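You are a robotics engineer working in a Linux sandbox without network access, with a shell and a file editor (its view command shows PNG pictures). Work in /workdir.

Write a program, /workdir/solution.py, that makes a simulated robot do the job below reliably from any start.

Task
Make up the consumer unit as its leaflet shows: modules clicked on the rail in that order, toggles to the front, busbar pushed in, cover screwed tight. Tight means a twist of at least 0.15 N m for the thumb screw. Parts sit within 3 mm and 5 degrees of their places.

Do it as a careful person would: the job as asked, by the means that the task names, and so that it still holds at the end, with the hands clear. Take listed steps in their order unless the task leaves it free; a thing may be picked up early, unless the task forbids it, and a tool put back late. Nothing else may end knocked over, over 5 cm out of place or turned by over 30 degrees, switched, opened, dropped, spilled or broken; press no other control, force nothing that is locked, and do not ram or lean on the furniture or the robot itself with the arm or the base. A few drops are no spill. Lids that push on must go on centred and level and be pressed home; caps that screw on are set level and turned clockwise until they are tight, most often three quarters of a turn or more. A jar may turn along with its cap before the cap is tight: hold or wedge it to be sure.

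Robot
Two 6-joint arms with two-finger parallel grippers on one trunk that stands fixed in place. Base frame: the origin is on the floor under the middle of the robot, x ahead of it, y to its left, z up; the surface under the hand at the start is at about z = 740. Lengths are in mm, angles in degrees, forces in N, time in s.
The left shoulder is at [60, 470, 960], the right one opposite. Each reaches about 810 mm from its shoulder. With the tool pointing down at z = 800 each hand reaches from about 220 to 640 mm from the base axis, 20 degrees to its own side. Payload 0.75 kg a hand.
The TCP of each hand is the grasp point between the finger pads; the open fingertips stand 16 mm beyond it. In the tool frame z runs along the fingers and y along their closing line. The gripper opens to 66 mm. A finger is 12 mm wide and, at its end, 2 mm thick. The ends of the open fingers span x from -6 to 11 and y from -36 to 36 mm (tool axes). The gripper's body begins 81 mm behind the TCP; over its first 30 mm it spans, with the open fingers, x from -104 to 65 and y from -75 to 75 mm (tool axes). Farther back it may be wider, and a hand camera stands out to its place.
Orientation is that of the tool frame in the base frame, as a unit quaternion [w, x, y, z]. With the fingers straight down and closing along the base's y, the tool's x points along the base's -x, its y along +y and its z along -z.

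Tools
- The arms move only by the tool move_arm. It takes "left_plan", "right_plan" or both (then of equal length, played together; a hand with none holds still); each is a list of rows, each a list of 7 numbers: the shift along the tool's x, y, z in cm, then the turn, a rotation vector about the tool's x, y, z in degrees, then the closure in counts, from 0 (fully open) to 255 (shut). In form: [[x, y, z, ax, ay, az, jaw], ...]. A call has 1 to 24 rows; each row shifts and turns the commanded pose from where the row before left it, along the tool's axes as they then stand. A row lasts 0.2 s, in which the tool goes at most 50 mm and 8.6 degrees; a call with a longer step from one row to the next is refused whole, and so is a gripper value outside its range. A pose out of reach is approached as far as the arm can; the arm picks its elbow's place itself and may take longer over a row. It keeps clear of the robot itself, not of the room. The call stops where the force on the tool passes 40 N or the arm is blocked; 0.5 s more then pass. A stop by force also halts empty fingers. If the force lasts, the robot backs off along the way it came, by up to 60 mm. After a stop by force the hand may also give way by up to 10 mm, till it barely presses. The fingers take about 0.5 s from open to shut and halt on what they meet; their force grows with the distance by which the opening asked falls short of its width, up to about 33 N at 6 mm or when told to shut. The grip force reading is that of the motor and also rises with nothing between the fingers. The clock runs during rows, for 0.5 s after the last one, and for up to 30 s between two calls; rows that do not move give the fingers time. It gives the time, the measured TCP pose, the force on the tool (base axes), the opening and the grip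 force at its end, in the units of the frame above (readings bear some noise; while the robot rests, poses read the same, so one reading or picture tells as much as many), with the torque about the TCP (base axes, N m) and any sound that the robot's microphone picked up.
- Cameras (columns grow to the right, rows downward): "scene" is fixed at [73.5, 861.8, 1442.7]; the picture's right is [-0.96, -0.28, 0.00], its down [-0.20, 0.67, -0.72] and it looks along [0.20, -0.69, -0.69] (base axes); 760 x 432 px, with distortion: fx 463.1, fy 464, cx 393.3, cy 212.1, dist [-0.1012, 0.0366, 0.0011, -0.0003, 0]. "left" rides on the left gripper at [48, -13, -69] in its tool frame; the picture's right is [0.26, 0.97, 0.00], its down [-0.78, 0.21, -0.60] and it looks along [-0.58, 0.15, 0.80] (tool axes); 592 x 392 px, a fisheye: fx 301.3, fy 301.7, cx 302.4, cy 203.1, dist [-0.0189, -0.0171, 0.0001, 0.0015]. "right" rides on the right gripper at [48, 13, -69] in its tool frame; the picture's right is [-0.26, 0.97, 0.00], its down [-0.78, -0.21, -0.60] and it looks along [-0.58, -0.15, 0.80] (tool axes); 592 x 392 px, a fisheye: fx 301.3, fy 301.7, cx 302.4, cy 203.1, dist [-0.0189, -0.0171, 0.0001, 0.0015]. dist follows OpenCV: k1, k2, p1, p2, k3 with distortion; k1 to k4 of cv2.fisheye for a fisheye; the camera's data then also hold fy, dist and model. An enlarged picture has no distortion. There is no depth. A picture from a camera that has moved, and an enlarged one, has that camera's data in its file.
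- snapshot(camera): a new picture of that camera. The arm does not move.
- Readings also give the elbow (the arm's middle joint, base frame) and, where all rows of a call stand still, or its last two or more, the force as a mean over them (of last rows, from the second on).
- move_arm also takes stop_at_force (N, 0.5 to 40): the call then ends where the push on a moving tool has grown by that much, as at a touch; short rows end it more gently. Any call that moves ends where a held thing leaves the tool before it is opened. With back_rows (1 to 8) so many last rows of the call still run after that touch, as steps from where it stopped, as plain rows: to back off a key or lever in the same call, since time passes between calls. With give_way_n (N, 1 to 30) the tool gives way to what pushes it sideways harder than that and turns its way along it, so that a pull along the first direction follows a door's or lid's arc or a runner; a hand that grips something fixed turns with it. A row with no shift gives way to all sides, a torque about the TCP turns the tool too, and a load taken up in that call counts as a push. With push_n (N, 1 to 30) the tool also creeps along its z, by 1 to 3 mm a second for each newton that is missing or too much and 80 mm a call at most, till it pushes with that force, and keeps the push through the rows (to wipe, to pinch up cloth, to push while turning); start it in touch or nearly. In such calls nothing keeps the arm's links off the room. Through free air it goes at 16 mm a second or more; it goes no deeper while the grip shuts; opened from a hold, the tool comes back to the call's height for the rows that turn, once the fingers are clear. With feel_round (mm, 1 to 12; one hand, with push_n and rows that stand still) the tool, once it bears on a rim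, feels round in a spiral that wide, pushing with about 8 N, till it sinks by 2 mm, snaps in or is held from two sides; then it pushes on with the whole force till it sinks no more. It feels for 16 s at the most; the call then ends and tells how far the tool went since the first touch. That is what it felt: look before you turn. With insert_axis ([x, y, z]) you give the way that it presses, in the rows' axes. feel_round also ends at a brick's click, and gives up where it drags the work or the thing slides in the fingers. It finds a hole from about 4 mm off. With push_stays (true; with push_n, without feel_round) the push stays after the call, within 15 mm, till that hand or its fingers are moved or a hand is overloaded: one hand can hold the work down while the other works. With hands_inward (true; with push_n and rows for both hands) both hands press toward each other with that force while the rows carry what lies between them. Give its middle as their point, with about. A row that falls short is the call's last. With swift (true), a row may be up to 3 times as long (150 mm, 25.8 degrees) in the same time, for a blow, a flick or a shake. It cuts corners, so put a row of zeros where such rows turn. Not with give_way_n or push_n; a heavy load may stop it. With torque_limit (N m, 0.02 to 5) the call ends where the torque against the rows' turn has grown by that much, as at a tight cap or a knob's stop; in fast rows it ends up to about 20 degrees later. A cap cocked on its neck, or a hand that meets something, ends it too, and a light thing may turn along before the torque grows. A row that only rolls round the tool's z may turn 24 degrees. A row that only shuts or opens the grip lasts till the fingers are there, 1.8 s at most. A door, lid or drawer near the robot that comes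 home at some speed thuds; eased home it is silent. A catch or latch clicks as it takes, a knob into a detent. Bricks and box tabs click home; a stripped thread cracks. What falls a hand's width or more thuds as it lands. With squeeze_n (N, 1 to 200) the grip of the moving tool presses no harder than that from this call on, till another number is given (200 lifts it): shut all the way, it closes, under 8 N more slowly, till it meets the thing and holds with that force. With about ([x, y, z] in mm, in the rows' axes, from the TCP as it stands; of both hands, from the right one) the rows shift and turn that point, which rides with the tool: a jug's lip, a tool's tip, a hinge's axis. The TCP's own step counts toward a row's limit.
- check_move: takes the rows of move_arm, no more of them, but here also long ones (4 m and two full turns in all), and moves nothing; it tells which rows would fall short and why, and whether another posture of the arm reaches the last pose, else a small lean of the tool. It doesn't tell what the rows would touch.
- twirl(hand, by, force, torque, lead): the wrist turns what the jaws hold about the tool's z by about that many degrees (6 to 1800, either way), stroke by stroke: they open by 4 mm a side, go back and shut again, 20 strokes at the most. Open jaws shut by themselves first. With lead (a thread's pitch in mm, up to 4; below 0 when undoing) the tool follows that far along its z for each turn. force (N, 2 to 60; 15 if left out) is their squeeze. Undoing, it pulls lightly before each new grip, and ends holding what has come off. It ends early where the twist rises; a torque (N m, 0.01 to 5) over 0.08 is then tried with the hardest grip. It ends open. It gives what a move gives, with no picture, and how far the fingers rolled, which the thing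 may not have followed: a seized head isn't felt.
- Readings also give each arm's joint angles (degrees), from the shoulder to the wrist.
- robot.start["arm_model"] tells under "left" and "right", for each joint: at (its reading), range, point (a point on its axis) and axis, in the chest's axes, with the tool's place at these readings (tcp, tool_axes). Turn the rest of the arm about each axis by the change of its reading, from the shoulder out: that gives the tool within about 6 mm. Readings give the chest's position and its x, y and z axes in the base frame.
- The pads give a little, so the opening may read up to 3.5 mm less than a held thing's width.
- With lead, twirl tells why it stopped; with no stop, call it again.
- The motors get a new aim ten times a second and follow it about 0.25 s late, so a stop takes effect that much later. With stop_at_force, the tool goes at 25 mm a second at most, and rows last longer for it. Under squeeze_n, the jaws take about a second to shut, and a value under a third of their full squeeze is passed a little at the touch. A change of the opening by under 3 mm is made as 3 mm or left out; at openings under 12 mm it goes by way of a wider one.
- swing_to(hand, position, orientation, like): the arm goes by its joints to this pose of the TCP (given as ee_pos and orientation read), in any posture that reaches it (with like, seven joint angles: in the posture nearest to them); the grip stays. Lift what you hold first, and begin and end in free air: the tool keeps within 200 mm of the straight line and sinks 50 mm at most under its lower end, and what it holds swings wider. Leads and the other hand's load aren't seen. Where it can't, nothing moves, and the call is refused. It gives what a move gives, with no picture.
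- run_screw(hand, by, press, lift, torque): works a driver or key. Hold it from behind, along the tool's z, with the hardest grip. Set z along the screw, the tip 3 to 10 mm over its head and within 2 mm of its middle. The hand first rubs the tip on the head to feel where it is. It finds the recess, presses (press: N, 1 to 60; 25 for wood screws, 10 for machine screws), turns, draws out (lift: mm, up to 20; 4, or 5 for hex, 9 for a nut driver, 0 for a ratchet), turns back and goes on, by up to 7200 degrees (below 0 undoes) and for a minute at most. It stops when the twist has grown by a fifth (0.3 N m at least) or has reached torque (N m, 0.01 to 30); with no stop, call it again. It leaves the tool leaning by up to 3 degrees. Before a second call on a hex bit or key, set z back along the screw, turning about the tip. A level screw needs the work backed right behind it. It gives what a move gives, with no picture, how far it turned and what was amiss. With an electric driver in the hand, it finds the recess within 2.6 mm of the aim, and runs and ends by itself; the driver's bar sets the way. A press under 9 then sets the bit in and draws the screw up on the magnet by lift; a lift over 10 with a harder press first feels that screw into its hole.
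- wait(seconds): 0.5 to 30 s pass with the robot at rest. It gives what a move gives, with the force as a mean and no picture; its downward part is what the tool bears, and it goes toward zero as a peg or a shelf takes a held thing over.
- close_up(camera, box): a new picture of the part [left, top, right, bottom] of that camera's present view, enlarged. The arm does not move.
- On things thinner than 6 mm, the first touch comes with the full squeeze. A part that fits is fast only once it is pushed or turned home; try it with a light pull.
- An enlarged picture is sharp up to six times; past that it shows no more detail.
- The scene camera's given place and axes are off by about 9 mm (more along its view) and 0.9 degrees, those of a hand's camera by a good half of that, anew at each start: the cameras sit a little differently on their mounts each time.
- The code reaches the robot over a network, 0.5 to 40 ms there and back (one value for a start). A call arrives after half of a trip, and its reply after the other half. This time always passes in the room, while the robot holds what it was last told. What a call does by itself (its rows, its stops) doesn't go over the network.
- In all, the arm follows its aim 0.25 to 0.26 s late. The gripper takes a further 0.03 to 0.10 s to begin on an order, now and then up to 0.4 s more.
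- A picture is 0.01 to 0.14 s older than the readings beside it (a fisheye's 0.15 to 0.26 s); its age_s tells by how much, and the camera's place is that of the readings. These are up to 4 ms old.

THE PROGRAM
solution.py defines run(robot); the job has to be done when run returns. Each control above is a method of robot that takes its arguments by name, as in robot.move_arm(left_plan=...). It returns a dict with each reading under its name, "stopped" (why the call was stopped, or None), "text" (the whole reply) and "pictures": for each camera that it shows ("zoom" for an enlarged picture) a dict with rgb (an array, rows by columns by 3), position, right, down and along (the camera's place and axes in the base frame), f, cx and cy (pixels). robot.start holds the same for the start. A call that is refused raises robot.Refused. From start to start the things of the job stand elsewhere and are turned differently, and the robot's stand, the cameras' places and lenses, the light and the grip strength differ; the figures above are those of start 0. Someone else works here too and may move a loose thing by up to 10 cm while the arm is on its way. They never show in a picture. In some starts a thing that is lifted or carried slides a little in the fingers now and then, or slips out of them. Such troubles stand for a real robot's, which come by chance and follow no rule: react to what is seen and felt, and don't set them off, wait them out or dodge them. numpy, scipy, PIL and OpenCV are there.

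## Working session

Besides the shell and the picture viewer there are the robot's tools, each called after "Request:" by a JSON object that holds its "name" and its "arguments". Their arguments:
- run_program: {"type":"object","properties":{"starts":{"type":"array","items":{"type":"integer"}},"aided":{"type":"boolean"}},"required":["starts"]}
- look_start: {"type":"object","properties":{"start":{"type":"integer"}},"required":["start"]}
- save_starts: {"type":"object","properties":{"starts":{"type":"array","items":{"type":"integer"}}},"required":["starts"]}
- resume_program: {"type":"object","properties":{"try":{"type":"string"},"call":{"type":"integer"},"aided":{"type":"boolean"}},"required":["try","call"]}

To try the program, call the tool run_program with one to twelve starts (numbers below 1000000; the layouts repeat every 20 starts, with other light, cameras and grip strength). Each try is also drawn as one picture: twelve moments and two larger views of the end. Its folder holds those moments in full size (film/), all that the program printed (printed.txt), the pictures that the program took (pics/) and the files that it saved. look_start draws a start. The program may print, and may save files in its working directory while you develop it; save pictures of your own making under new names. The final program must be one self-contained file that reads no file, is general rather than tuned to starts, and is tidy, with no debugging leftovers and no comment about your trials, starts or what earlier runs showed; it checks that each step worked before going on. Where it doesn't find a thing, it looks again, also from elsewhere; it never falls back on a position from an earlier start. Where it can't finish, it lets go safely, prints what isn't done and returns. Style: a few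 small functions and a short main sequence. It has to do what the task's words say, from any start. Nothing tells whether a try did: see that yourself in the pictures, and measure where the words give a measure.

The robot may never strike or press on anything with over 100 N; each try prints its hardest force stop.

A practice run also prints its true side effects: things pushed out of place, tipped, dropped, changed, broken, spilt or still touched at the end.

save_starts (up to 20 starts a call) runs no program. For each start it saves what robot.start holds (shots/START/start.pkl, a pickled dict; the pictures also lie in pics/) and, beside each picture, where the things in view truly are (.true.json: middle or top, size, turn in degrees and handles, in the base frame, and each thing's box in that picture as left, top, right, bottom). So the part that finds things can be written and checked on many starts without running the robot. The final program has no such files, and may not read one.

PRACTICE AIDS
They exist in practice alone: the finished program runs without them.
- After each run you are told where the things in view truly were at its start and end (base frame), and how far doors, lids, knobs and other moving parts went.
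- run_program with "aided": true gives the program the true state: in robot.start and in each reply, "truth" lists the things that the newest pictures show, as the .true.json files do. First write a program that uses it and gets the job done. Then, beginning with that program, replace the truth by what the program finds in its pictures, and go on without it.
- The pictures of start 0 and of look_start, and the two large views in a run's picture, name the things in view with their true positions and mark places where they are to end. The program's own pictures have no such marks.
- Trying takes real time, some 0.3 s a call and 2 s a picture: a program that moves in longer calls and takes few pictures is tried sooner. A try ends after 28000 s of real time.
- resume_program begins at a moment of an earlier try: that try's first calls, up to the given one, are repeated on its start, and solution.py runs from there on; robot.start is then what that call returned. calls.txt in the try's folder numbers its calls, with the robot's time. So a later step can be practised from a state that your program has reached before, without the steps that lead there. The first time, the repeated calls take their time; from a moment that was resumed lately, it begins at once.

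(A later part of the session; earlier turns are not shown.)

```bash
cd /workdir; cat src/job.py
```

```text
from bench import *


# ---------------------------------------------------------------- handling

WIDE = [110, 0, 490, 330]       # the part of a hand camera's view that shows the load and what is under it


class Seat:
    """A place for an arm's load, fixed to the unit or the board. Offsets are in the base's axes."""

    def __init__(self, bench, arm, base, place):
        self.bench, self.arm, self.base, self.place = bench, arm, base, place

    def tool(self, x=0.0, y=0.0, z=0.0):
        return self.base.pose @ shift(x, y, z) @ self.place @ inv(self.arm.grasp)

    def off(self):
        return gap(self.place, inv(self.base.pose) @ self.arm.pose @ self.arm.grasp)

    def look(self, spread=3):
        """Finds the load and the unit afresh."""
        arm, size = self.arm, self.arm.load.size
        view = arm.picture([0, 0, 592, 392] if size > 100 else WIDE)
        near = view if size > 30 else arm.look(apply(arm.pose @ arm.grasp, arm.load.corners))
        self.bench.check_load(arm, near, (1.5, 0.5, 1.5, 2 if size > 100 else 0.5, 1.5 if size > 30 else 3, 1))
        self.bench.refind(view, self.base, (spread, spread, 1.5, 0.3, 0.3, spread / 3))
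        dbg.log(' off', self.off())  # dev

    def approach(self, *offsets):
        """Brings the load over the seat and nearer, offset by offset, with a look at each."""
        self.arm.travel(self.tool(*offsets[0]), self.bench.level + CARRY)
        self.look(6)
        for offset in offsets[1:]:
            self.arm.go(self.tool(*offset), step=np.clip(offset[2] / 2, 3, 20))
            self.look()

    def bear(self, force, *offsets):
        """Takes the load through the offsets as far as it goes, bearing down with about that force. Gives its height."""
        self.arm.go(*[self.tool(*offset) for offset in offsets], step=2, force=[0, 0, -force])
        dbg.log(' bear', force, np.array(offsets[-1]), self.off(), self.arm.reading('wrist_force'), self.arm.sounds, self.arm.reply['t'])  # dev
        return self.off()[2]

    def press(self, force, x, y, slant=0.0):
        """Presses the load down where it is, toward an offset and with a slant toward the right."""
        self.arm.press(self.tool(x, y, self.off()[2]), self.base.pose[:3, :3] @ [slant, 0, -1] * force)
        dbg.log(' press', force, self.off(), self.arm.reading('wrist_force'), self.arm.sounds)  # dev

    def set_down(self):
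        """Lets the load down from just over the seat till it bears."""
        for z in 0, -3, -6, -9:
            if self.bear(3, (0, 0, z)) > z:
                return

    def holds(self):
        """Tries the load with a light pull."""
        self.arm.let_up()
        x, y, z = self.off()[:3]
        return self.bear(0, (x, y, z + 9)) < z + 6


def take(bench, arm, thing, grasp):
    """Looks at the thing afresh, grips it, lifts it and sees how it sits in the fingers."""
    bench.use(arm)
    floor, arm.span, arm.opening = bench.level + HOVER, grasp.span, grasp.opening
    thing.mishaps[arm.hand, grasp.pose.tobytes()] += 1
    arm.grip(grasp.opening, at_once=False)
    hover = arm.raised(backed_off(thing.pose @ grasp.pose, floor), floor)
    aside = arm.raised(hover @ shift(np.clip(apply(inv(grasp.pose), thing.corners)[:, 0].max() - 35, 0, 45)), floor)
    arm.travel(hover if np.isnan(arm.postures(aside)).any() else aside, floor + 10)
    tilt = 0.4 if np.abs(thing.pose[2, :3]).max() > 0.998 else 3
    bench.refind(arm.look(apply(thing.pose, thing.corners), 25), thing, (6, 6, 1 + tilt, tilt, tilt, 3 if thing.size > 30 else 6))
    T = thing.pose @ grasp.pose
    arm.go(arm.withdrawn(drawn_up(T, 30), floor), drawn_up(T, 22), step=20)
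    arm.go(drawn_up(T, 5), step=8)
    arm.settle(T, 1.3, 4)
    dbg.log('  settled', gap(T, arm.pose))  # dev
    arm.grip(0)
    if not -3.5 < arm.width - grasp.span < 2.5:
        raise Trouble(f'the fingers missed the {thing.name} part')
    miss = gap(np.eye(4), inv(T) @ arm.pose) * [1, 0, 1, 0, 1, 0]       # the pads centre and align what they grip
    arm.load, arm.grasp = thing, inv(grasp.pose @ nudge(np.eye(4), miss))
    arm.go(arm.raised(T, bench.level + CARRY), step=20)
    bench.check_load(arm, arm.look(apply(arm.pose @ arm.grasp, thing.corners)), (3, 0.7, 3, 4 if thing.size > 100 else 0.7, 3, 1))
    dbg.log('  grip vs plan', gap(grasp.pose, inv(arm.grasp)))  # dev
    thing.mishaps.clear()


def let_go(bench, arm, opening=None):
    """Lets up, opens the fingers and draws them up."""
    arm.let_up()
    if arm.load:
        arm.load.pose, arm.load = arm.pose @ arm.grasp, None
    arm.grip(opening or arm.opening)
    arm.go(arm.withdrawn(drawn_up(arm.pose, 30), bench.level + HOVER), step=20)


def put_down(bench, arm, places=None, costs=None):
    """Sets the load down at the best of the places that its present grasp allows."""
    thing, relief = arm.load, bench.relief(arm.load)
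    places, costs = free_places(thing, bench.board, relief) if places is None else (places, costs)
    costs = costs + grasp_costs(arm, thing, inv(arm.grasp), arm.opening, shift(z=3) @ places, relief)
    costs = costs + sum(6 * (norm(places[:, :3, 3] - point, axis=1) < 80) for point in bench.shunned)
    if np.isinf(costs.min(initial=np.inf)):
        raise Trouble(f'there is no room to put the {thing.name} part down')
    seat = Seat(bench, arm, bench.board, inv(bench.board.pose) @ places[costs.argmin()])
    dbg.log(' put down', dbg.pv(seat.place), costs.min())  # dev
    bench.shunned.append(places[costs.argmin(), :3, 3])
    arm.travel(seat.tool(z=16), bench.level + CARRY)
    arm.go(seat.tool(z=8), step=4)
    seat.set_down()
    let_go(bench, arm)
    bench.shunned.pop()
    thing.pose = rested(thing, thing.pose, bench.board)


def make_room(bench, thing, goal):
    """Moves away a loose neighbour that keeps the hands from a thing."""
    def helps(gone):
        return plan_grasp(bench.arms, thing, goal, bench.board, Relief(bench.board, [t for t in bench.things(thing) if t not in gone]))

    middle = apply(thing.pose, thing.middle)
    apart = {other: norm(apply(other.pose, other.shape.P) - middle, axis=1).min() for other in bench.things(thing)[1:]}
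    near = [other for other in apart if apart[other] < 170]
    for other in sorted(near if helps(near) else [], key=lambda other: (not helps([other]), apart[other])):
        plan = plan_grasp(bench.arms, other, None, bench.board, bench.relief(other))
        if plan:
            arm, grasp, (places, costs) = plan
            dbg.log('ROOM', other.name, arm.hand, dbg.pv(other.pose), 'tool z', (other.pose @ grasp.pose)[:3, 2], grasp[1:])  # dev
            take(bench, arm, other, grasp)
            return put_down(bench, arm, places, costs + (230 - norm(places[:, :3, 3] - middle, axis=1)).clip(0) / 5)
    raise Trouble(f'no way to grip the {thing.name} part was found')


def fetch(bench, name, place):
    """Gets a thing into the left hand, gripped so that it can go to a place in the unit; gives that seat."""
    left, thing = bench.left, bench.left.load or bench.pick(name)
    for _ in range(8):
        goal, relief = bench.unit.pose @ place, bench.relief(thing)
        if left.load:
            costs = grasp_costs(left, thing, inv(left.grasp), left.opening, goal @ thing.twins, relief, False)
            return Seat(bench, left, bench.unit, place @ thing.twins[costs.argmin()])
        plan, bench.last_grasp = plan_grasp(bench.arms, thing, goal, bench.board, relief), False
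        if not plan:
            make_room(bench, thing, goal)
            continue
        arm, grasp, onward = plan
        dbg.log('TAKE', thing.name, arm.hand, dbg.pv(thing.pose), 'tool z', (thing.pose @ grasp.pose)[:3, 2], grasp[1:], 't', bench.working.reply['t'])  # dev
        take(bench, arm, thing, grasp)
        if onward:
            put_down(bench, arm, *onward)
        bench.last_grasp = not onward
    raise Trouble(f'the {name} part could not be brought into the left hand')


# ---------------------------------------------------------------- the steps

MODULES = [('red', -81), ('black', -45), ('blue', -18), ('yellow', 0), ('blue', 18),
           ('green', 36), ('yellow', 54), ('green', 72), ('blank', 90)]
BUSBAR_X, BUSBAR_Y = 18, -33


def rub_in(seat, upper, lower):
    """Brings a module down a little behind its seat, clear of the ribs, at the upper and then at the lower sideways
    offset; draws it forward till its feet drop over the rail, and presses it till it clicks."""
    seat.arm.go(seat.tool(upper, 2.2, 25), step=3)
    seat.arm.go(seat.tool(upper, 2.2, 12), step=4)
    seat.look()
    if seat.bear(3, (lower, 2.2, 10), (lower, 2.2, 2)) < 9 and 'snap' not in seat.arm.sounds:
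        seat.bear(3, (lower - 1, -8, 2))
        seat.bear(3, (lower, 0, 2))
    for force in range(8, 25, 4):
        if seat.off()[2] < 9 and 'snap' not in seat.arm.sounds:
            seat.press(force, lower, 0, -0.15)


def click_on(bench, name, x):
    """Clicks a module on the rail, guided by its left neighbour or, for the first, by the rail's end stop."""
    seat = fetch(bench, name, shift(x, RAIL_Y, SEAT_Z))
    arm = seat.arm
    seat.approach((5, 0, 88), (4, 2, 28))
    arm.sounds = ''
    try:
        for aim in -1.5, -2.8, -0.5, -1.5:
            rub_in(seat, *((0.5, aim + 1) if x == MODULES[0][1] else (aim, aim)))
            if 'snap' in arm.sounds:
                break
            arm.go(seat.tool(*seat.off()[:2], 28), step=6)
            seat.look()
    except Trouble:
        if 'snap' not in arm.sounds:
            raise
    if 'snap' not in arm.sounds:
        raise Trouble(f'the {name} module did not click')
    bench.fitted(arm.load, seat.place)
    let_go(bench, arm)


def lay_busbar(bench, aside):
    """Lays the busbar on the ribs, with its teeth before the modules' terminals."""
    seat = fetch(bench, 'busbar', shift(BUSBAR_X + aside, -52, RIB_TOP))
    seat.approach((0, 0, 72), (0, 0, 34), (0, 0, 13))
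    for _ in range(5):
        seat.arm.settle(seat.tool(z=6), 0.8, 5)
        seat.bear(2, (0, 0, 0))
        seat.look()
        if (np.abs(seat.off()) < [1.5, 4, 5, 5, 3, 2]).all():
            return let_go(bench, seat.arm, 21)
        seat.arm.go(seat.tool(z=14), step=6)
    raise Trouble('the busbar would not lie straight')


def push_busbar(bench):
    """Lays the busbar on the ribs and pushes it in with the fingertips, working it sideways where its teeth catch."""
    arm, unit, bar, aside = bench.left, bench.unit, bench.pick('busbar'), 0.0

    def off():
        return gap(shift(BUSBAR_X, BUSBAR_Y, RIB_TOP), inv(unit.pose) @ bar.pose)

    def ready():
        return (np.abs(off() + [0, 12, 0, 0, 0, 0]) < [2 if off()[1] < -13 else 7, 16, 7, 10, 5, 5]).all()

    def tips(y, z=36, x=0.0):
        return unit.pose @ shift(BUSBAR_X + x, BUSBAR_Y + y - 7, z) @ down((0, 0, 0), -90, -15) @ shift(-7.35, 0, -16.4)

    def look():
        view = arm.picture(WIDE)
        bench.refind(view, unit, (3, 3, 1.5, 0.3, 0.3, 1))
        bench.refind(view, bar, (6, 6, 1, 1, 1, 2))
        dbg.log(' bar', off(), 'tip', apply(inv(unit.pose) @ arm.pose, [7.35, 0, 16.4]), arm.reading('wrist_force'))  # dev

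    def push(force, y, x=0.0):
        arm.go(tips(y, x=x), step=2, force=force * unit.pose[:3, 1])
        reached = gap(tips(0), arm.pose)[:3] @ unit.pose[:3, 1]
        bar.pose = unit.pose @ shift(BUSBAR_X + off()[0], BUSBAR_Y + np.clip(reached, off()[1], 0), RIB_TOP)
        look()

    for _ in range(4):
        if arm.load or not ready():
            lay_busbar(bench, aside)
        bench.use(arm)
        arm.grip(44, at_once=False)
        arm.travel(tips(-28, 70), bench.level + HOVER)
        look()
        if ready():
            break
        aside = np.clip(aside - 0.6 * off()[0], -2, 2)
    else:
        raise Trouble('the busbar lies askew')
    arm.go(tips(off()[1] - 8, 42), step=8)
    arm.settle(tips(off()[1] - 5), 1.5, 4)
    push(2, 0)
    for force, wag in (8, 0), (5, 9), (5, -9), (14, 0), (20, 0):
        if off()[1] < -6 or not wag:
            push(force, min(0, off()[1] + 3), wag - 2 * np.clip(off()[0], -3, 3))
        if off()[1] > -1.2:
            break
    home = (np.abs(off()[1:]) < [2, 3.5, 6, 4, 3]).all()
    arm.go(tips(min(0, off()[1]) - 12, 38), tips(-20, 90), step=10)
    if not home:
        raise Trouble('the busbar did not go in')
    bench.fitted(bar, shift(BUSBAR_X, BUSBAR_Y, RIB_TOP))


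def put_cover_on(bench):
    """Lowers the cover, held by one handle, over the modules' noses onto the unit's walls."""
    seat = fetch(bench, 'cover', shift(z=WALL_TOP))
    arm, thing = seat.arm, seat.arm.load
    seat.approach((0, 0, 85), (0, 0, 50), (0, 0, 32))
    for wag in 4, 6, 8, 4, 6, 8:
        arm.settle(seat.tool(z=24), 1.0, 4)
        seat.look()
        arm.settle(seat.tool(z=22), 1.0, 4)
        seat.bear(0, (0, 0, 12))
        for x, y in (0, -wag), (0, wag), (-wag, 0), (wag, 0):
            if seat.off()[2] > 14:
                seat.bear(0, (x, y, 12), (0, 0, 12))
        seat.bear(0, (0, 0, 6))
        seat.look()
        if seat.off()[2] < 11:
            break
        arm.go(seat.tool(*seat.off()[:2], 32), step=6)
        seat.look()
    else:
        raise Trouble('the cover would not go down')
    arm.settle(seat.tool(z=4), 1.0, 3)
    seat.bear(2, (0, 0, -2))
    let_go(bench, arm, 18)
    thing.pose = bench.unit.pose @ seat.place
    bench.refind(arm.picture([0, 0, 592, 392]), thing, (3, 3, 3, 1, 1, 1))
    off = gap(seat.place, inv(bench.unit.pose) @ thing.pose)
    dbg.log(' cover', off)  # dev
    if (np.abs(off) > [6, 6, 9, 4, 4, 3]).any():
        raise Trouble('the cover does not sit right')
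    bench.unit.shape, bench.unit.pose = bench.unit.shape.solids(), levelled(thing.pose, bench.level)
    bench.fitted(thing, seat.place)


def stand_screw(bench, x):
    """Stands a screw in the post at x, so that its thread catches."""
    seat = fetch(bench, 'screw', shift(x, POST_Y, POST_TOP - 3))
    arm, thing = seat.arm, seat.arm.load
    seat.approach((0, 0, 43), (0, 0, 21))
    for aim in np.array([(0, 0), (0, 0), (1, 1), (-1, -1), (1, -1), (-1, 1)]) * 1.2:
        arm.go(seat.tool(*aim, 15), step=4)
        seat.look()
        arm.settle(seat.tool(*aim, 11), 0.8, 5)
        dbg.log(' settled', seat.off())  # dev
        if seat.bear(2, (*aim, 0)) < 4.8:
            seat.press(8, *aim)
            if seat.holds():
                bench.loose.remove(thing)
                return let_go(bench, arm, 32)
        arm.go(seat.tool(*seat.off()[:2], 21), step=6)
    raise Trouble('the screw did not catch in its post')


def turn_screw(bench, x, strokes, till_tight):
    """Turns the screw in the post at x down, stroke by stroke, with a grip that slips before the thread would strip."""
    arm, unit, knob = bench.left, bench.unit, screw()
    knob.pose = unit.pose @ shift(x, POST_Y, POST_TOP - 5)
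    bearing = np.degrees(np.arctan2(*(knob.pose[:3, 3] - arm.chain.points[0])[1::-1]))

    def tool(yaw, z=COVER_TOP + WALL_TOP + 6.5):
        return down([*knob.pose[:2, 3], unit.pose[2, 3] + z], bearing + yaw) @ shift(z=-16.4)

    def look():
        bench.refind(arm.picture(WIDE), unit, (3, 3, 1.5, 0.3, 0.3, 1))
        knob.pose = unit.pose @ shift(x, POST_Y, POST_TOP - 5)
        bench.refind(arm.look(apply(knob.pose, knob.corners)), knob, (1, 1, 3, 1, 1, 1))
        dbg.log(' knob', dbg.pv(inv(unit.pose) @ knob.pose))  # dev
        return (inv(unit.pose) @ knob.pose)[2, 3]

    bench.use(arm)
    arm.opening = 34
    arm.grip(34, at_once=False)
    arm.travel(tool(0, 105), bench.level + HOVER + 10)
    look()
    arm.go(tool(0), step=8)
    for _ in range(strokes):
        arm.roll(arm.q[5] + arm.lead[5] - 105)
        arm.settle(tool(105), 1.8, 2)
        arm.let_up()
        arm.grip(0)
        if abs(arm.width - 22) > 3:
            raise Trouble('the fingers missed the screw')
        twist = arm.roll(205, torque_limit=0.2)
        dbg.log(' stroke %.3f' % twist, arm.q[5].round(), arm.width, arm.reply['stopped'], arm.sounds)  # dev
        if twist > 0.1 or arm.reply['stopped']:
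            twist = np.mean([arm.roll(8) for _ in range(5)][1:])
            dbg.log('  twist %.3f' % twist)  # dev
        arm.let_up()
        arm.grip(34)
        if twist > 0.19:
            break
    arm.go(tool(np.clip(arm.q[5], -105, 105), 105), step=15)
    if till_tight and (twist < 0.19 or look() > POST_TOP - 6.5):
        raise Trouble('the screw did not get tight')


# ---------------------------------------------------------------- the job

def recover(bench, afresh):
    """Draws the working hand back. A load is put down unless it can be kept for another try, and all
    things are found again where any is missing or a fresh start is called for."""
    arm = bench.working or bench.left
    arm.let_up()
    if arm.load and arm.width < arm.span - 5:
        arm.load.pose, arm.load.lost, arm.load = arm.pose @ arm.grasp, True, None
    if not arm.load:
        let_go(bench, arm)
    else:
        arm.go(arm.raised(shift(z=10) @ arm.pose, bench.level + CARRY), step=10)
        if bench.last_grasp and not bench.unit.lost and (not afresh or arm.load.stands):
            return
        put_down(bench, arm)
    if afresh or bench.missing():
        bench.survey()


def attempt(bench, step, *arguments):
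    """Does a step; after trouble, tidies up and tries it again."""
    for tries in range(7):
        try:
            if tries:
                recover(bench, afresh=tries % 2 == 0)
            return step(bench, *arguments)
        except (Trouble, bench.left.robot.Refused) as trouble:
            print(f'Trouble: {trouble}.')
            dbg.log('TROUBLE', trouble, bench.working.reply['t'])  # dev
    raise Trouble('there was too much trouble')


def clear_away(bench):
    """Puts down what is still held and takes both hands out of the way."""
    for arm, pose in (bench.right, bench.PARKED['right']), (bench.left, down((330, 60, 1060), 0)):
        try:
            if arm.load:
                put_down(bench, arm)
            arm.travel(pose, 880)
        except (Trouble, arm.robot.Refused) as trouble:
            print(f'Trouble: {trouble}.')


def plan_of_work():
    return [('find the parts', Bench.survey),
            *[(f'click the {name} module on', click_on, name, x) for name, x in MODULES],
            ('push the busbar in', push_busbar), ('put the cover on', put_cover_on),
            ('stand the right screw', stand_screw, POST_X), ('start the right screw', turn_screw, POST_X, 2, False),
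            ('stand the left screw', stand_screw, -POST_X), ('tighten the left screw', turn_screw, -POST_X, 18, True),
            ('tighten the right screw', turn_screw, POST_X, 18, True)]


def run(robot):
    bench = Bench(robot, [cover(), *(module(name) for name, _ in MODULES), busbar(), screw(), screw()])
    work = plan_of_work()
    try:
        while work:
            attempt(bench, *work[0][1:])
            work.pop(0)
    except Trouble:
        print('Not done:', '; '.join(what for what, *_ in work) + '.')
    clear_away(bench)
```

```bash
cd /workdir; cat src/arm.py src/bench.py
```

```text
from parts import *


# ---------------------------------------------------------------- the arms

class Trouble(Exception):
    """A step that did not work."""


class Chain:
    """The six turning joints of an arm, from the robot's arm model."""
    JOINTS = [0, 1, 3, 4, 5, 6]
    LOW, HIGH = np.array([[-120, -60, 22, -120, 8, -171], [120, 66, 170, 120, 122, 171]])
    CRANK = 11.24           # degrees by which the upper arm is cranked at the elbow

    def __init__(self, start, hand):
        model = start['arm_model'][hand]
        chest = shift(*start['chest position'])
        chest[:3, :3] = np.transpose(start['chest axes'])
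        self.home = np.array(model['at'])[self.JOINTS]
        self.points = apply(chest, np.array(model['point'])[self.JOINTS])
        self.axes = unit_vector(np.array(model['axis'])[self.JOINTS] @ chest[:3, :3].T)
        tool = shift(*model['tcp'])
        tool[:3, :3] = Rotation.from_matrix(np.transpose(model['tool_axes'])).as_matrix()
        self.tool = chest @ tool

    def forward(self, q):
        """The tool's pose, and its gap per degree of each joint."""
        T, points, axes = np.eye(4), [], []
        for point, axis, angle in zip(self.points, self.axes, q - self.home):
            points.append(apply(T, point))
            axes.append(T[:3, :3] @ axis)
            step = turn(*(axis * angle))
            step[:3, 3] = point - step[:3, :3] @ point
            T = T @ step
        T = T @ self.tool
        return T, np.c_[np.radians(np.cross(axes, T[:3, 3] - np.array(points))), axes].T

    def solve(self, T, q):
        """Joint angles near q that put the tool at T, or None."""
        q, scale = np.array(q, float), np.array([1, 1, 1, 3, 3, 3])
        for _ in range(25):
            at, J = self.forward(q)
            miss, J = gap(at, T) * scale, J * scale[:, None]
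            if norm(miss) < 0.01:
                return q
            step = np.linalg.solve(J.T @ J + 1e-3 * np.eye(6), J.T @ miss)
            q += step * min(1, 35 / np.abs(step).max())
        return None

    def postures(self, T):
        """The elbow-up joint angles for a stack of tool poses; NaN where there are none in range."""
        shoulder, elbow, wrist = self.points[[1, 2, 4]]
        upper, fore = norm(elbow - shoulder), norm(wrist - elbow)
        w = T[..., :3, 3] - norm(self.tool[:3, 3] - wrist) * T[..., :3, 2] - shoulder
        bearing = np.arctan2(w[..., 1], w[..., 0])
        bend = np.arccos(np.clip(((w ** 2).sum(-1) - upper ** 2 - fore ** 2) / (2 * upper * fore), -1, 1))
        lean = np.arccos(w[..., 2] / norm(w, axis=-1)) - np.arctan2(fore * np.sin(bend), upper + fore * np.cos(bend))
        M = Rotation.from_euler('yz', np.c_[np.ravel(lean + bend), np.ravel(bearing)]).inv().as_matrix()
        M = M.reshape(*bend.shape, 3, 3) @ T[..., :3, :3]
        hand = self.axes[0, 2]
        q = np.degrees(np.stack([hand * bearing, lean, bend, hand * np.arctan2(M[..., 1, 2], M[..., 0, 2]),
                                 np.arccos(M[..., 2, 2].clip(-1, 1)), hand * np.arctan2(M[..., 2, 1], -M[..., 2, 0])], -1))
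        q += [0, -self.CRANK, self.CRANK, 0, 0, 0]
        return np.where(((q > self.LOW) & (q < self.HIGH)).all(-1, keepdims=True), q, np.nan)


class Arm:
    """One arm with its hand and camera. Poses are true ones, as far as calibration tells."""
    PLAY = np.array([0.05, 0.08, 0.1, 0.05, 0.06, 0.05])      # degrees by which a link trails its motor
    STIFFNESS = np.array([2.5, 3.2, 8.8, 1.0, 2.4, 0.2])      # N m per degree

    def __init__(self, robot, hand):
        self.robot, self.hand = robot, hand
        self.chain = Chain(robot.start, hand)
        self.q, self.lead, self.side = self.chain.home.copy(), np.zeros(6), np.zeros(6)
        self.offset, self.flange = np.zeros(6), np.eye(4)
        self.read_mount = inv(self.chain.tool) @ camera_pose(robot.start['pictures'][hand])
        self.mount = self.read_mount
        self.jaw, self.reply, self.sounds = 0, robot.start, ''
        self.load, self.grasp = None, None       # the thing held, and its pose in the tool's frame
        self.span, self.opening = 0, 66          # its width, and an opening that lets go of it

    def reading(self, name):
        return self.reply[f'{self.hand}_{name}']

    @property
    def width(self):
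        return self.reading('grip_width')

    @property
    def pose(self):
        return self.pose_at(self.q - self.PLAY * self.side)

    def pose_at(self, q):
        return self.chain.forward(q + self.offset)[0] @ self.flange

    def postures(self, T):
        return self.chain.postures(T @ inv(self.flange)) - self.offset

    def joints_for(self, T, near=None):
        q = self.postures(T) if near is None else near
        q = None if np.isnan(q[0]) else self.chain.solve(T @ inv(self.flange), q + self.offset)
        return None if q is None else q - self.offset

    def call(self, tool, **arguments):
        """Runs one of the robot's tools and notes where the joints have got to."""
        self.reply = getattr(self.robot, tool)(**arguments)
        self.sounds += self.reply.get('heard') or ''
        T, (w, *v) = shift(*self.reading('ee_pos')), self.reading('orientation')
        T[:3, :3] = Rotation.from_quat([*v, w]).as_matrix()
        before, self.q = self.q, self.chain.solve(T, np.array(self.reading('joint angles'))[Chain.JOINTS])
        self.side = np.clip(self.side + (self.q - before) / self.PLAY, -1, 1)
        self.lead = self.lead - (self.q - before)

    def command(self, joints):
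        """Commands a run of joint angles as rows of move_arm."""
        rows, at = [], self.chain.forward(self.q + self.lead)[0]
        for q in joints:
            goal = self.chain.forward(q)[0]
            step = gap(at, goal)
            for left in range(int(max(norm(step[:3]) / 48, norm(step[3:]) / 8.3)) + 1, 0, -1):
                then = nudge(at, gap(at, goal) / left)
                rows.append([*map(float, (inv(at) @ then)[:3, 3] / 10), *map(float, rotvec(inv(at) @ then)), self.jaw])
                at = then
        self.lead = joints[-1] - self.q
        for first in range(0, len(rows), 24):
            self.call('move_arm', **{self.hand + '_plan': rows[first:first + 24]})
            if self.reply['stopped']:
                self.lead = np.zeros(6)
                raise Trouble(f'the {self.hand} arm was stopped: {self.reply["stopped"]}')

    def band(self, q):
        """The least and the most by which a command can lead a joint that friction still holds."""
        reach = norm(self.chain.forward(q)[0][:2, 3] - self.chain.points[0, :2])
        friction = np.array([0.06, 0.25 + 0.0017 * reach, 0.22, 0.06, 0.06, 0.06])
        sag = np.array([0, 0.6 - 0.003 * reach, 0, 0, 0, 0])
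        return sag - friction, sag + friction

    def strain(self, q, force):
        """The degrees by which each command has to lead for the tool to press with the force."""
        return np.asarray(force) @ self.chain.forward(q)[1][:3] / np.radians(1000) / self.STIFFNESS

    def press(self, T, force):
        """Presses with a force on what holds the tool at or near T."""
        q = self.joints_for(T, self.q)
        aim, (low, high) = q + self.strain(q, force), self.band(q)
        self.command(np.linspace(self.q + self.lead, aim + np.where(aim > self.q, high, low), 4)[[1, 2, 3, 3]])

    def let_up(self):
        """Stops bearing on what the tool touches."""
        self.command([self.q + np.mean(self.band(self.q), 0)] * 2)

    def follow(self, joints, force=None):
        """Takes the links through a run of joint angles, leading each joint by its friction and by the force
        with which the tool is to bear on something. Through free air, it learns from what the joints fall short."""
        at, aim, way, commands, before = self.q - self.PLAY * self.side, self.q + self.lead, np.zeros(6), [], self.q
        strain = 0 if force is None else self.strain(joints[-1], force)
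        for q in *joints, joints[-1]:
            low, high = self.band(q) + q + strain + np.outer([-1, 1], self.PLAY)
            step = np.sign(q - at) * (np.abs(q - at) > 0.04)
            aim = np.select([step > 0, step < 0], [high, low], np.clip(aim, low, high))
            at, way = np.where(step, q, at), np.where(step, step, way)
            commands.append(aim)
        self.command(commands)
        if force is None:
            low, high = self.band(self.q)
            moved = (way != 0) & (np.abs(self.q - before) > 0.04)
            self.lead = np.clip(self.lead + 0.55 * moved * (np.where(way > 0, high, low) - self.lead), low, high)

    def raised(self, T, floor):
        """T, lifted if need be so that the hand and its load are above the floor."""
        points = hand_points(66) if self.load is None else np.r_[hand_points(66), apply(self.grasp, self.load.corners)]
        return shift(z=max(0, floor - apply(T, points)[:, 2].min())) @ T

    def withdrawn(self, T, floor):
        """T, drawn up along the fingers' flats till the hand is above the floor."""
        return drawn_up(T, (self.raised(T, floor) - T)[2, 3])

    def route(self, poses, step, floor):
        """Joint angles along straight lines through the poses, eased at both ends of each. All
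        but the first and the last line keep above the floor."""
        q, at, joints = self.q, self.pose, []
        for i, T in enumerate(poses):
            if i < len(poses) - 1 and norm(gap(at, T)) < 0.5:
                continue
            goal = self.joints_for(T)
            if goal is None:
                raise Trouble(f'a place is out of the {self.hand} arm\'s reach')
            start, turns = q, np.abs(goal - q).max() * (norm(gap(at, T)[3:]) > 8)
            n = int(max(norm(T[:3, 3] - at[:3, 3]) / step, turns / 6.5)) + 1
            n += min(n - 1, 2)
            pace = np.cumsum(np.minimum(np.minimum(np.arange(1, n + 1), np.arange(n, 0, -1)), 3.0))
            for share in pace / pace[-1]:
                then = nudge(at, gap(at, T) * share)
                if turns:
                    then[:3, :3] = self.pose_at(start + (goal - start) * share)[:3, :3]
                q = self.joints_for(self.raised(then, floor) if 0 < i < len(poses) - 1 else then, q)
                if q is None:
                    raise Trouble(f'the way is out of the {self.hand} arm\'s reach')
                joints.append(q)
            at = T
        return joints

    def go(self, *poses, step=35, floor=0, force=None):
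        self.follow(self.route(poses, step, floor), force)

    def travel(self, T, floor):
        """Goes up, across above the floor, and down to T."""
        self.go(self.raised(self.pose, floor), self.raised(T, floor), T, floor=floor)

    def settle(self, T, within=0.6, tries=4):
        """Corrects the pose till the tool is that near to T."""
        for _ in range(tries):
            if norm(gap(self.pose, T) * [1, 1, 0.5, 1, 1, 0.7]) < within:
                break
            self.go(T)

    def grip(self, width, at_once=True):
        """Sets the opening, now or with the next move; 0 shuts the fingers on what is between them."""
        self.jaw = int(np.interp(width, [0, 21.9, 42.9, 65.9], [255, 170, 90, 0]))
        if at_once:
            self.command([self.q + self.lead] * 3)

    def roll(self, degrees, **options):
        """Turns the last joint alone, clockwise as seen along the fingers. Gives the twist at the end."""
        n = int(abs(degrees) / 24) + 1
        rows = [[0, 0, 0, 0, 0, float(degrees) / n, self.jaw]] * n + [[0, 0, 0, 0, 0, 0, self.jaw]] * 2
        self.lead[5] += degrees * (self.chain.axes[5] @ self.chain.tool[:3, 2])
        self.call('move_arm', **{self.hand + '_plan': rows}, **options)
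        if self.reply['stopped']:
            self.lead = np.zeros(6)
        return -self.pose[:3, 2] @ self.reading('ft_torque')

    def picture(self, box):
        reply = self.robot.close_up(camera=self.hand, box=box)
        self.sounds += reply.get('heard') or ''
        pic = reply['pictures']['zoom']
        self.q = self.chain.solve(camera_pose(pic) @ inv(self.read_mount), self.q)
        return View(pic, self.pose @ self.mount, [(finger_blocker(self.width), self.pose)])

    def look(self, points, margin=15):
        """A picture of the part of the camera's view that holds the points."""
        P = apply(inv(self.pose @ self.mount), points)
        r = np.hypot(P[:, :1], P[:, 1:2]) + 1e-6
        uv = np.clip(P[:, :2] / r * np.arctan2(r, P[:, 2:]) * 300 + [302, 203], [70, 0], [530, 392])
        low, high = uv.min(0) - margin, uv.max(0) + margin
        half = np.maximum(high - low, 0.8 * (high - low).max().clip(220)) / 2
        middle = np.clip((low + high) / 2, half, [592, 392] - half)
        return self.picture([int(v) for v in np.clip([*(middle - half), *(middle + half)], 0, [592, 392] * 2)])


def drawn_up(T, height):
    """The tool's pose after a rise that keeps the fingers' flats in their planes."""
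    way = [0, 0, 1] - T[2, 1] * T[:3, 1]
    return shift(*way / max(way[2], 0.3) * height) @ T


def camera_pose(pic):
    T = shift(*pic['position'])
    T[:3, :3] = Rotation.from_matrix(np.c_[pic['right'], pic['down'], pic['along']]).as_matrix()
    return T
from plan import *
import dbg  # dev


# ---------------------------------------------------------------- what is known of the bench

class Bench:
    """The two arms, and the things with the places where they were last seen."""
    PARKED = {'left': down((280, 520, 1050), 0), 'right': down((280, -380, 1050), 0)}
    SIGHTS = [(-300, 10), (-170, 50), (-20, 130), (120, 120), (200, 0), (270, 110), (340, -20), (420, 80)]     # from the unit

    def __init__(self, robot, loose):
        self.arms = self.left, self.right = Arm(robot, 'left'), Arm(robot, 'right')
        self.board, self.unit, self.loose = Thing('board', board_shape()), Thing('unit', unit_shape()), loose
        self.level, self.working, self.calibrated, self.rng = TABLE + BOARD_HEIGHT, None, [], np.random.default_rng(0)
        self.last_grasp = False         # whether the left hand's load is gripped fit to go to its place
        self.shunned = []               # points where putting something down has failed

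    def things(self, but=None):
        for arm in self.arms:
            if arm.load:
                arm.load.pose = arm.pose @ arm.grasp
        return [t for t in (self.unit, *self.loose) if t is not but and (t is self.unit or not t.lost)]

    def missing(self):
        return [t for t in (self.unit, *self.loose) if t.lost]

    def blockers(self, but):
        return [(t.shape, t.pose) for t in self.things(but)]

    def relief(self, but):
        return Relief(self.board, self.things(but))

    def pick(self, name):
        """The loose thing of that name; of two alike, the upright one or else the one farther back."""
        alike = [t for t in self.things() if t.name == name]
        if not alike:
            raise Trouble(f'no {name} part was found')
        return max(alike, key=lambda t: (t.pose[2, 2] > 0.9, t.pose[:3, 3] @ self.board.pose[:3, 1]))

    def fitted(self, thing, place):
        """From now on the thing is part of the unit."""
        self.loose.remove(thing)
        self.unit.shape.join(thing.shape, place[:3, 3])

    def use(self, arm):
        """Gets the other arm out of this one's way, and calibrates this one the first time."""
        other = self.right if arm is self.left else self.left
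        if self.working is not arm:
            other.travel(self.PARKED[other.hand], 880)
        self.working = arm
        if arm not in self.calibrated:
            self.calibrate(arm)
            self.calibrated.append(arm)

    def find_unit(self, arm):
        """Looks along the bench till the unit shows."""
        for y in 240, 120, 380, 0, 500, 240, -100:
            target = np.array([370, y, self.level])
            for view in overview(arm, target, self.rng):
                T, score = spot(view, self.unit, target)
                dbg.log('spot', y, '%.2f' % score, dbg.pv(T), dbg.keep('first', arm, view))  # dev
                if score > 0.8:
                    return levelled(T, self.level)
        raise Trouble('the unit was not found')

    def calibrate(self, arm):
        """Finds the camera's mount and the joints' offsets by looking at the fingers and the unit."""
        unit, known = self.unit, bool(self.calibrated)
        for _ in range(3):
            if measure_fingers(arm) > 0.8:
                break
            arm.go(shift(z=15) @ arm.pose @ turn(z=40))
        for _ in range(3):
            unit.pose, seen, worst = unit.pose if known else self.find_unit(arm), [], np.inf
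            for pose in varied_outlooks(arm, unit.pose[:3, 3], self.rng):
                arm.go(pose)
                view = arm.look(apply(unit.pose, unit.corners), 25 if len(seen) < 2 else 12)
                T, score = best_fit(view, unit.shape, unit.pose, (12, 12, 8, 2, 2, 3), tries=20)
                T, score = (T, score) if score > 0.82 else spot(view, unit, unit.pose[:3, 3])
                dbg.log('cal', arm.hand, arm.q.round(), 'score %.2f' % score, gap(unit.pose, T), dbg.keep('cal', arm, view))  # dev
                if score > 0.78:
                    seen.append((arm.q - arm.PLAY * arm.side, inv(arm.pose) @ T))
                    unit.pose, worst = solve_offsets(arm, seen, unit.pose, known)
            dbg.log('offsets', arm.offset, 'flange', gap(np.eye(4), arm.flange), 'worst %.1f' % worst, 'unit', dbg.pv(unit.pose))  # dev
            if len(seen) >= 4 and worst < 5:
                self.level = unit.pose[2, 3]
                return
            known = False
        raise Trouble(f'the {arm.hand} arm could not be calibrated')

    def survey(self):
        """Finds all things afresh; while any is missing, looks again from elsewhere."""
        self.use(self.working or self.left)
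        views = {arm: [] for arm in self.arms}
        for thing in self.unit, *self.loose:
            thing.lost = True
        for again in range(3):
            for arm in sorted(self.arms, key=lambda arm: arm is not self.working):
                targets = apply(self.unit.pose, np.c_[self.SIGHTS + again * self.rng.uniform(-40, 40, (8, 2)), np.zeros(8)])
                for target in targets[(targets[:, 1] > 40) == (arm is self.left)][::1 if arm is self.left else -1]:
                    self.use(arm)
                    arm.grip(66, at_once=False)
                    views[arm] += overview(arm, target, self.rng)
                    dbg.keep('s', arm, views[arm][-1])  # dev
            self.search([group for group in views.values() if group])
            if not self.missing():
                return

    def search(self, groups):
        """Places the missing things where the views show them at rest: in all views together, then in each arm's own.
        What is still missing is sought as it may lie after a fall, round where it was. Doubtful fits come last."""
        area, views, fits = apply(self.unit.pose, box_corners((-540, -200, 0), (540, 230, 0)))[:, :2], sum(groups, []), []
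        if self.board.pose is None:
            self.find_board(views, area)
        for group in [views] + groups * (len(groups) > 1):
            if self.missing():
                self.match(self.missing(), EdgeMaps(group, area.min(0), area.max(0), 2.0), False, fits, views)
        for thing in [t for t in self.missing() if t is not self.unit]:
            near = area if thing.pose is None else apply(thing.pose, thing.middle)[:2] + [[-110], [110]]
            self.match([thing], EdgeMaps(views, near.min(0), near.max(0), 2.0), True, fits, views)
        self.accept(fits, 0, views)

    def match(self, things, maps, tumbled, fits, views):
        """Adds fits of the things at their former poses and at the maps' best ones, first a few; accepts the good ones."""
        hunches, group = {}, [view for view, *_ in maps.views]
        for depth, least in (3, 0.8), (15, 0.72):
            for shape, thing in {thing.shape: thing for thing in things if thing.lost}.items():
                alike = [t for t in things if t.lost and t.shape is shape]
                if shape not in hunches:
                    swept = [T for T in maps.sweep(thing, self.level, tumbled) if tumbled or thing is self.unit or not overlaps(thing, T, [self.unit])]
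                    hunches[shape] = iter([t.pose for t in alike if t.pose is not None] + swept)
                for pose in islice((T for T in hunches[shape] if not self.taken(thing, T)), depth + len(alike)):
                    for T, score, seen in (confirm(group, thing, T, self.blockers(thing)) for T in lookalikes(thing, pose)):
                        if score > (0.8 if tumbled else 0.72):
                            fits.append((score - 0.08 * (T[2, 2] < 0.99), shape, T, seen))
                self.accept(fits, least, views)

    def accept(self, fits, least, views):
        """Places missing things by the fits that score over the least, best first."""
        for score, shape, T, seen in sorted((fit for fit in fits if fit[0] > least), key=lambda fit: -fit[0]):
            for thing in self.missing():
                if thing.shape is shape and not self.taken(thing, T) and voted_name(seen, thing, self.blockers(thing)) == thing.name:
                    self.place(thing, T, views)
                    dbg.log('found', thing.name, least, '%.2f' % score, dbg.pv(thing.pose))  # dev
                    break

    def taken(self, thing, T):
        return overlaps(thing, T, [t for t in self.things(thing) if t is not self.unit])

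    def place(self, thing, T, views):
        """Notes where a thing was found. The blank's two ends differ only by a hole; unless that shows, it faces as before."""
        if thing.name == 'blank':
            former = self.board.pose if thing.pose is None else thing.pose
            if hole_votes(views, thing, T, self.blockers(thing)) + 0.5 * T[:3, 1] @ former[:3, 1] < 0:
                T = T @ turn(z=180)
        in_unit = thing is not self.unit and overlaps(thing, T, [self.unit])
        thing.pose, thing.lost = T if in_unit else rested(thing, T, self.board), False

    def find_board(self, views, area):
        poses = EdgeMaps(views, area.min(0), area.max(0), 5.0).sweep(self.board, self.level)[:3]
        poses = [T for pose in poses for T in lookalikes(self.board, pose) if T[:3, 0] @ self.unit.pose[:3, 0] > 0.7]
        sights = [(view, self.board.shape) for view in views]
        fits = [fit(sights, T, leeway(T, (8, 8, 0.01, 0.01, 0.01, 1)), (12, 8, 5), self.blockers(None))
                for T in (*poses, self.unit.pose @ shift(y=30))]
        dbg.log('board', [(round(s, 2), dbg.pv(inv(self.unit.pose) @ T)[[0, 1, 5]]) for T, s in fits])  # dev
        self.board.pose = max(fits, key=lambda r: r[1])[0]

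    def refind(self, view, thing, spread):
        """Corrects a thing's pose by a picture."""
        others, spreads = self.blockers(thing), [spread, np.multiply(spread, (4, 4, 1, 1, 1, 3)), (7, 7, 3, 8, 8, 4)]
        T, spreads = (levelled(thing.pose, self.level), spreads[:2]) if thing is self.unit else (thing.pose, spreads)
        T, score = track(view, thing, T, spreads, None, others)
        dbg.log('  refind', thing.name, '%.2f' % score, gap(thing.pose, T), dbg.show(view, [(thing.shape, T)], thing.name, others))  # dev
        if score < 0.55 or norm(gap(thing.pose, T)[:3]) > 14 and name_of(view, thing, T, others) not in (thing.name, None):
            thing.lost = True
            raise Trouble(f'the {thing.name} part is not where it was')
        thing.pose, thing.lost = T, False

    def check_load(self, arm, view, spread):
        """Finds how the load sits in the fingers."""
        thing, spreads = arm.load, [spread, np.multiply(spread, (3, 1, 3, 2, 6, 2))]
        T, score = track(view, thing, arm.pose @ arm.grasp, spreads, arm.pose @ shift(z=10), self.blockers(thing))
        dbg.log('  held', thing.name, '%.2f' % score, gap(arm.grasp, inv(arm.pose) @ T), 'w', arm.width, dbg.show(view, [(thing.shape, T)], 'held', self.blockers(thing)))  # dev
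        if score < 0.45:
            raise Trouble(f'the {thing.name} part has slid in the fingers')
        arm.grasp = inv(arm.pose) @ T


def track(view, thing, T, spreads, frame, others):
    """The best fit near T within the first of the spreads or, while that is poor, within the next."""
    best = T, -1.0
    for i, spread in enumerate(spreads):
        if best[1] < 0.72:
            found = best_fit(view, thing.shape, T, spread, frame, 30 if i else 12, others)
            best = found if found[1] > best[1] + 0.05 else best
    return best
```

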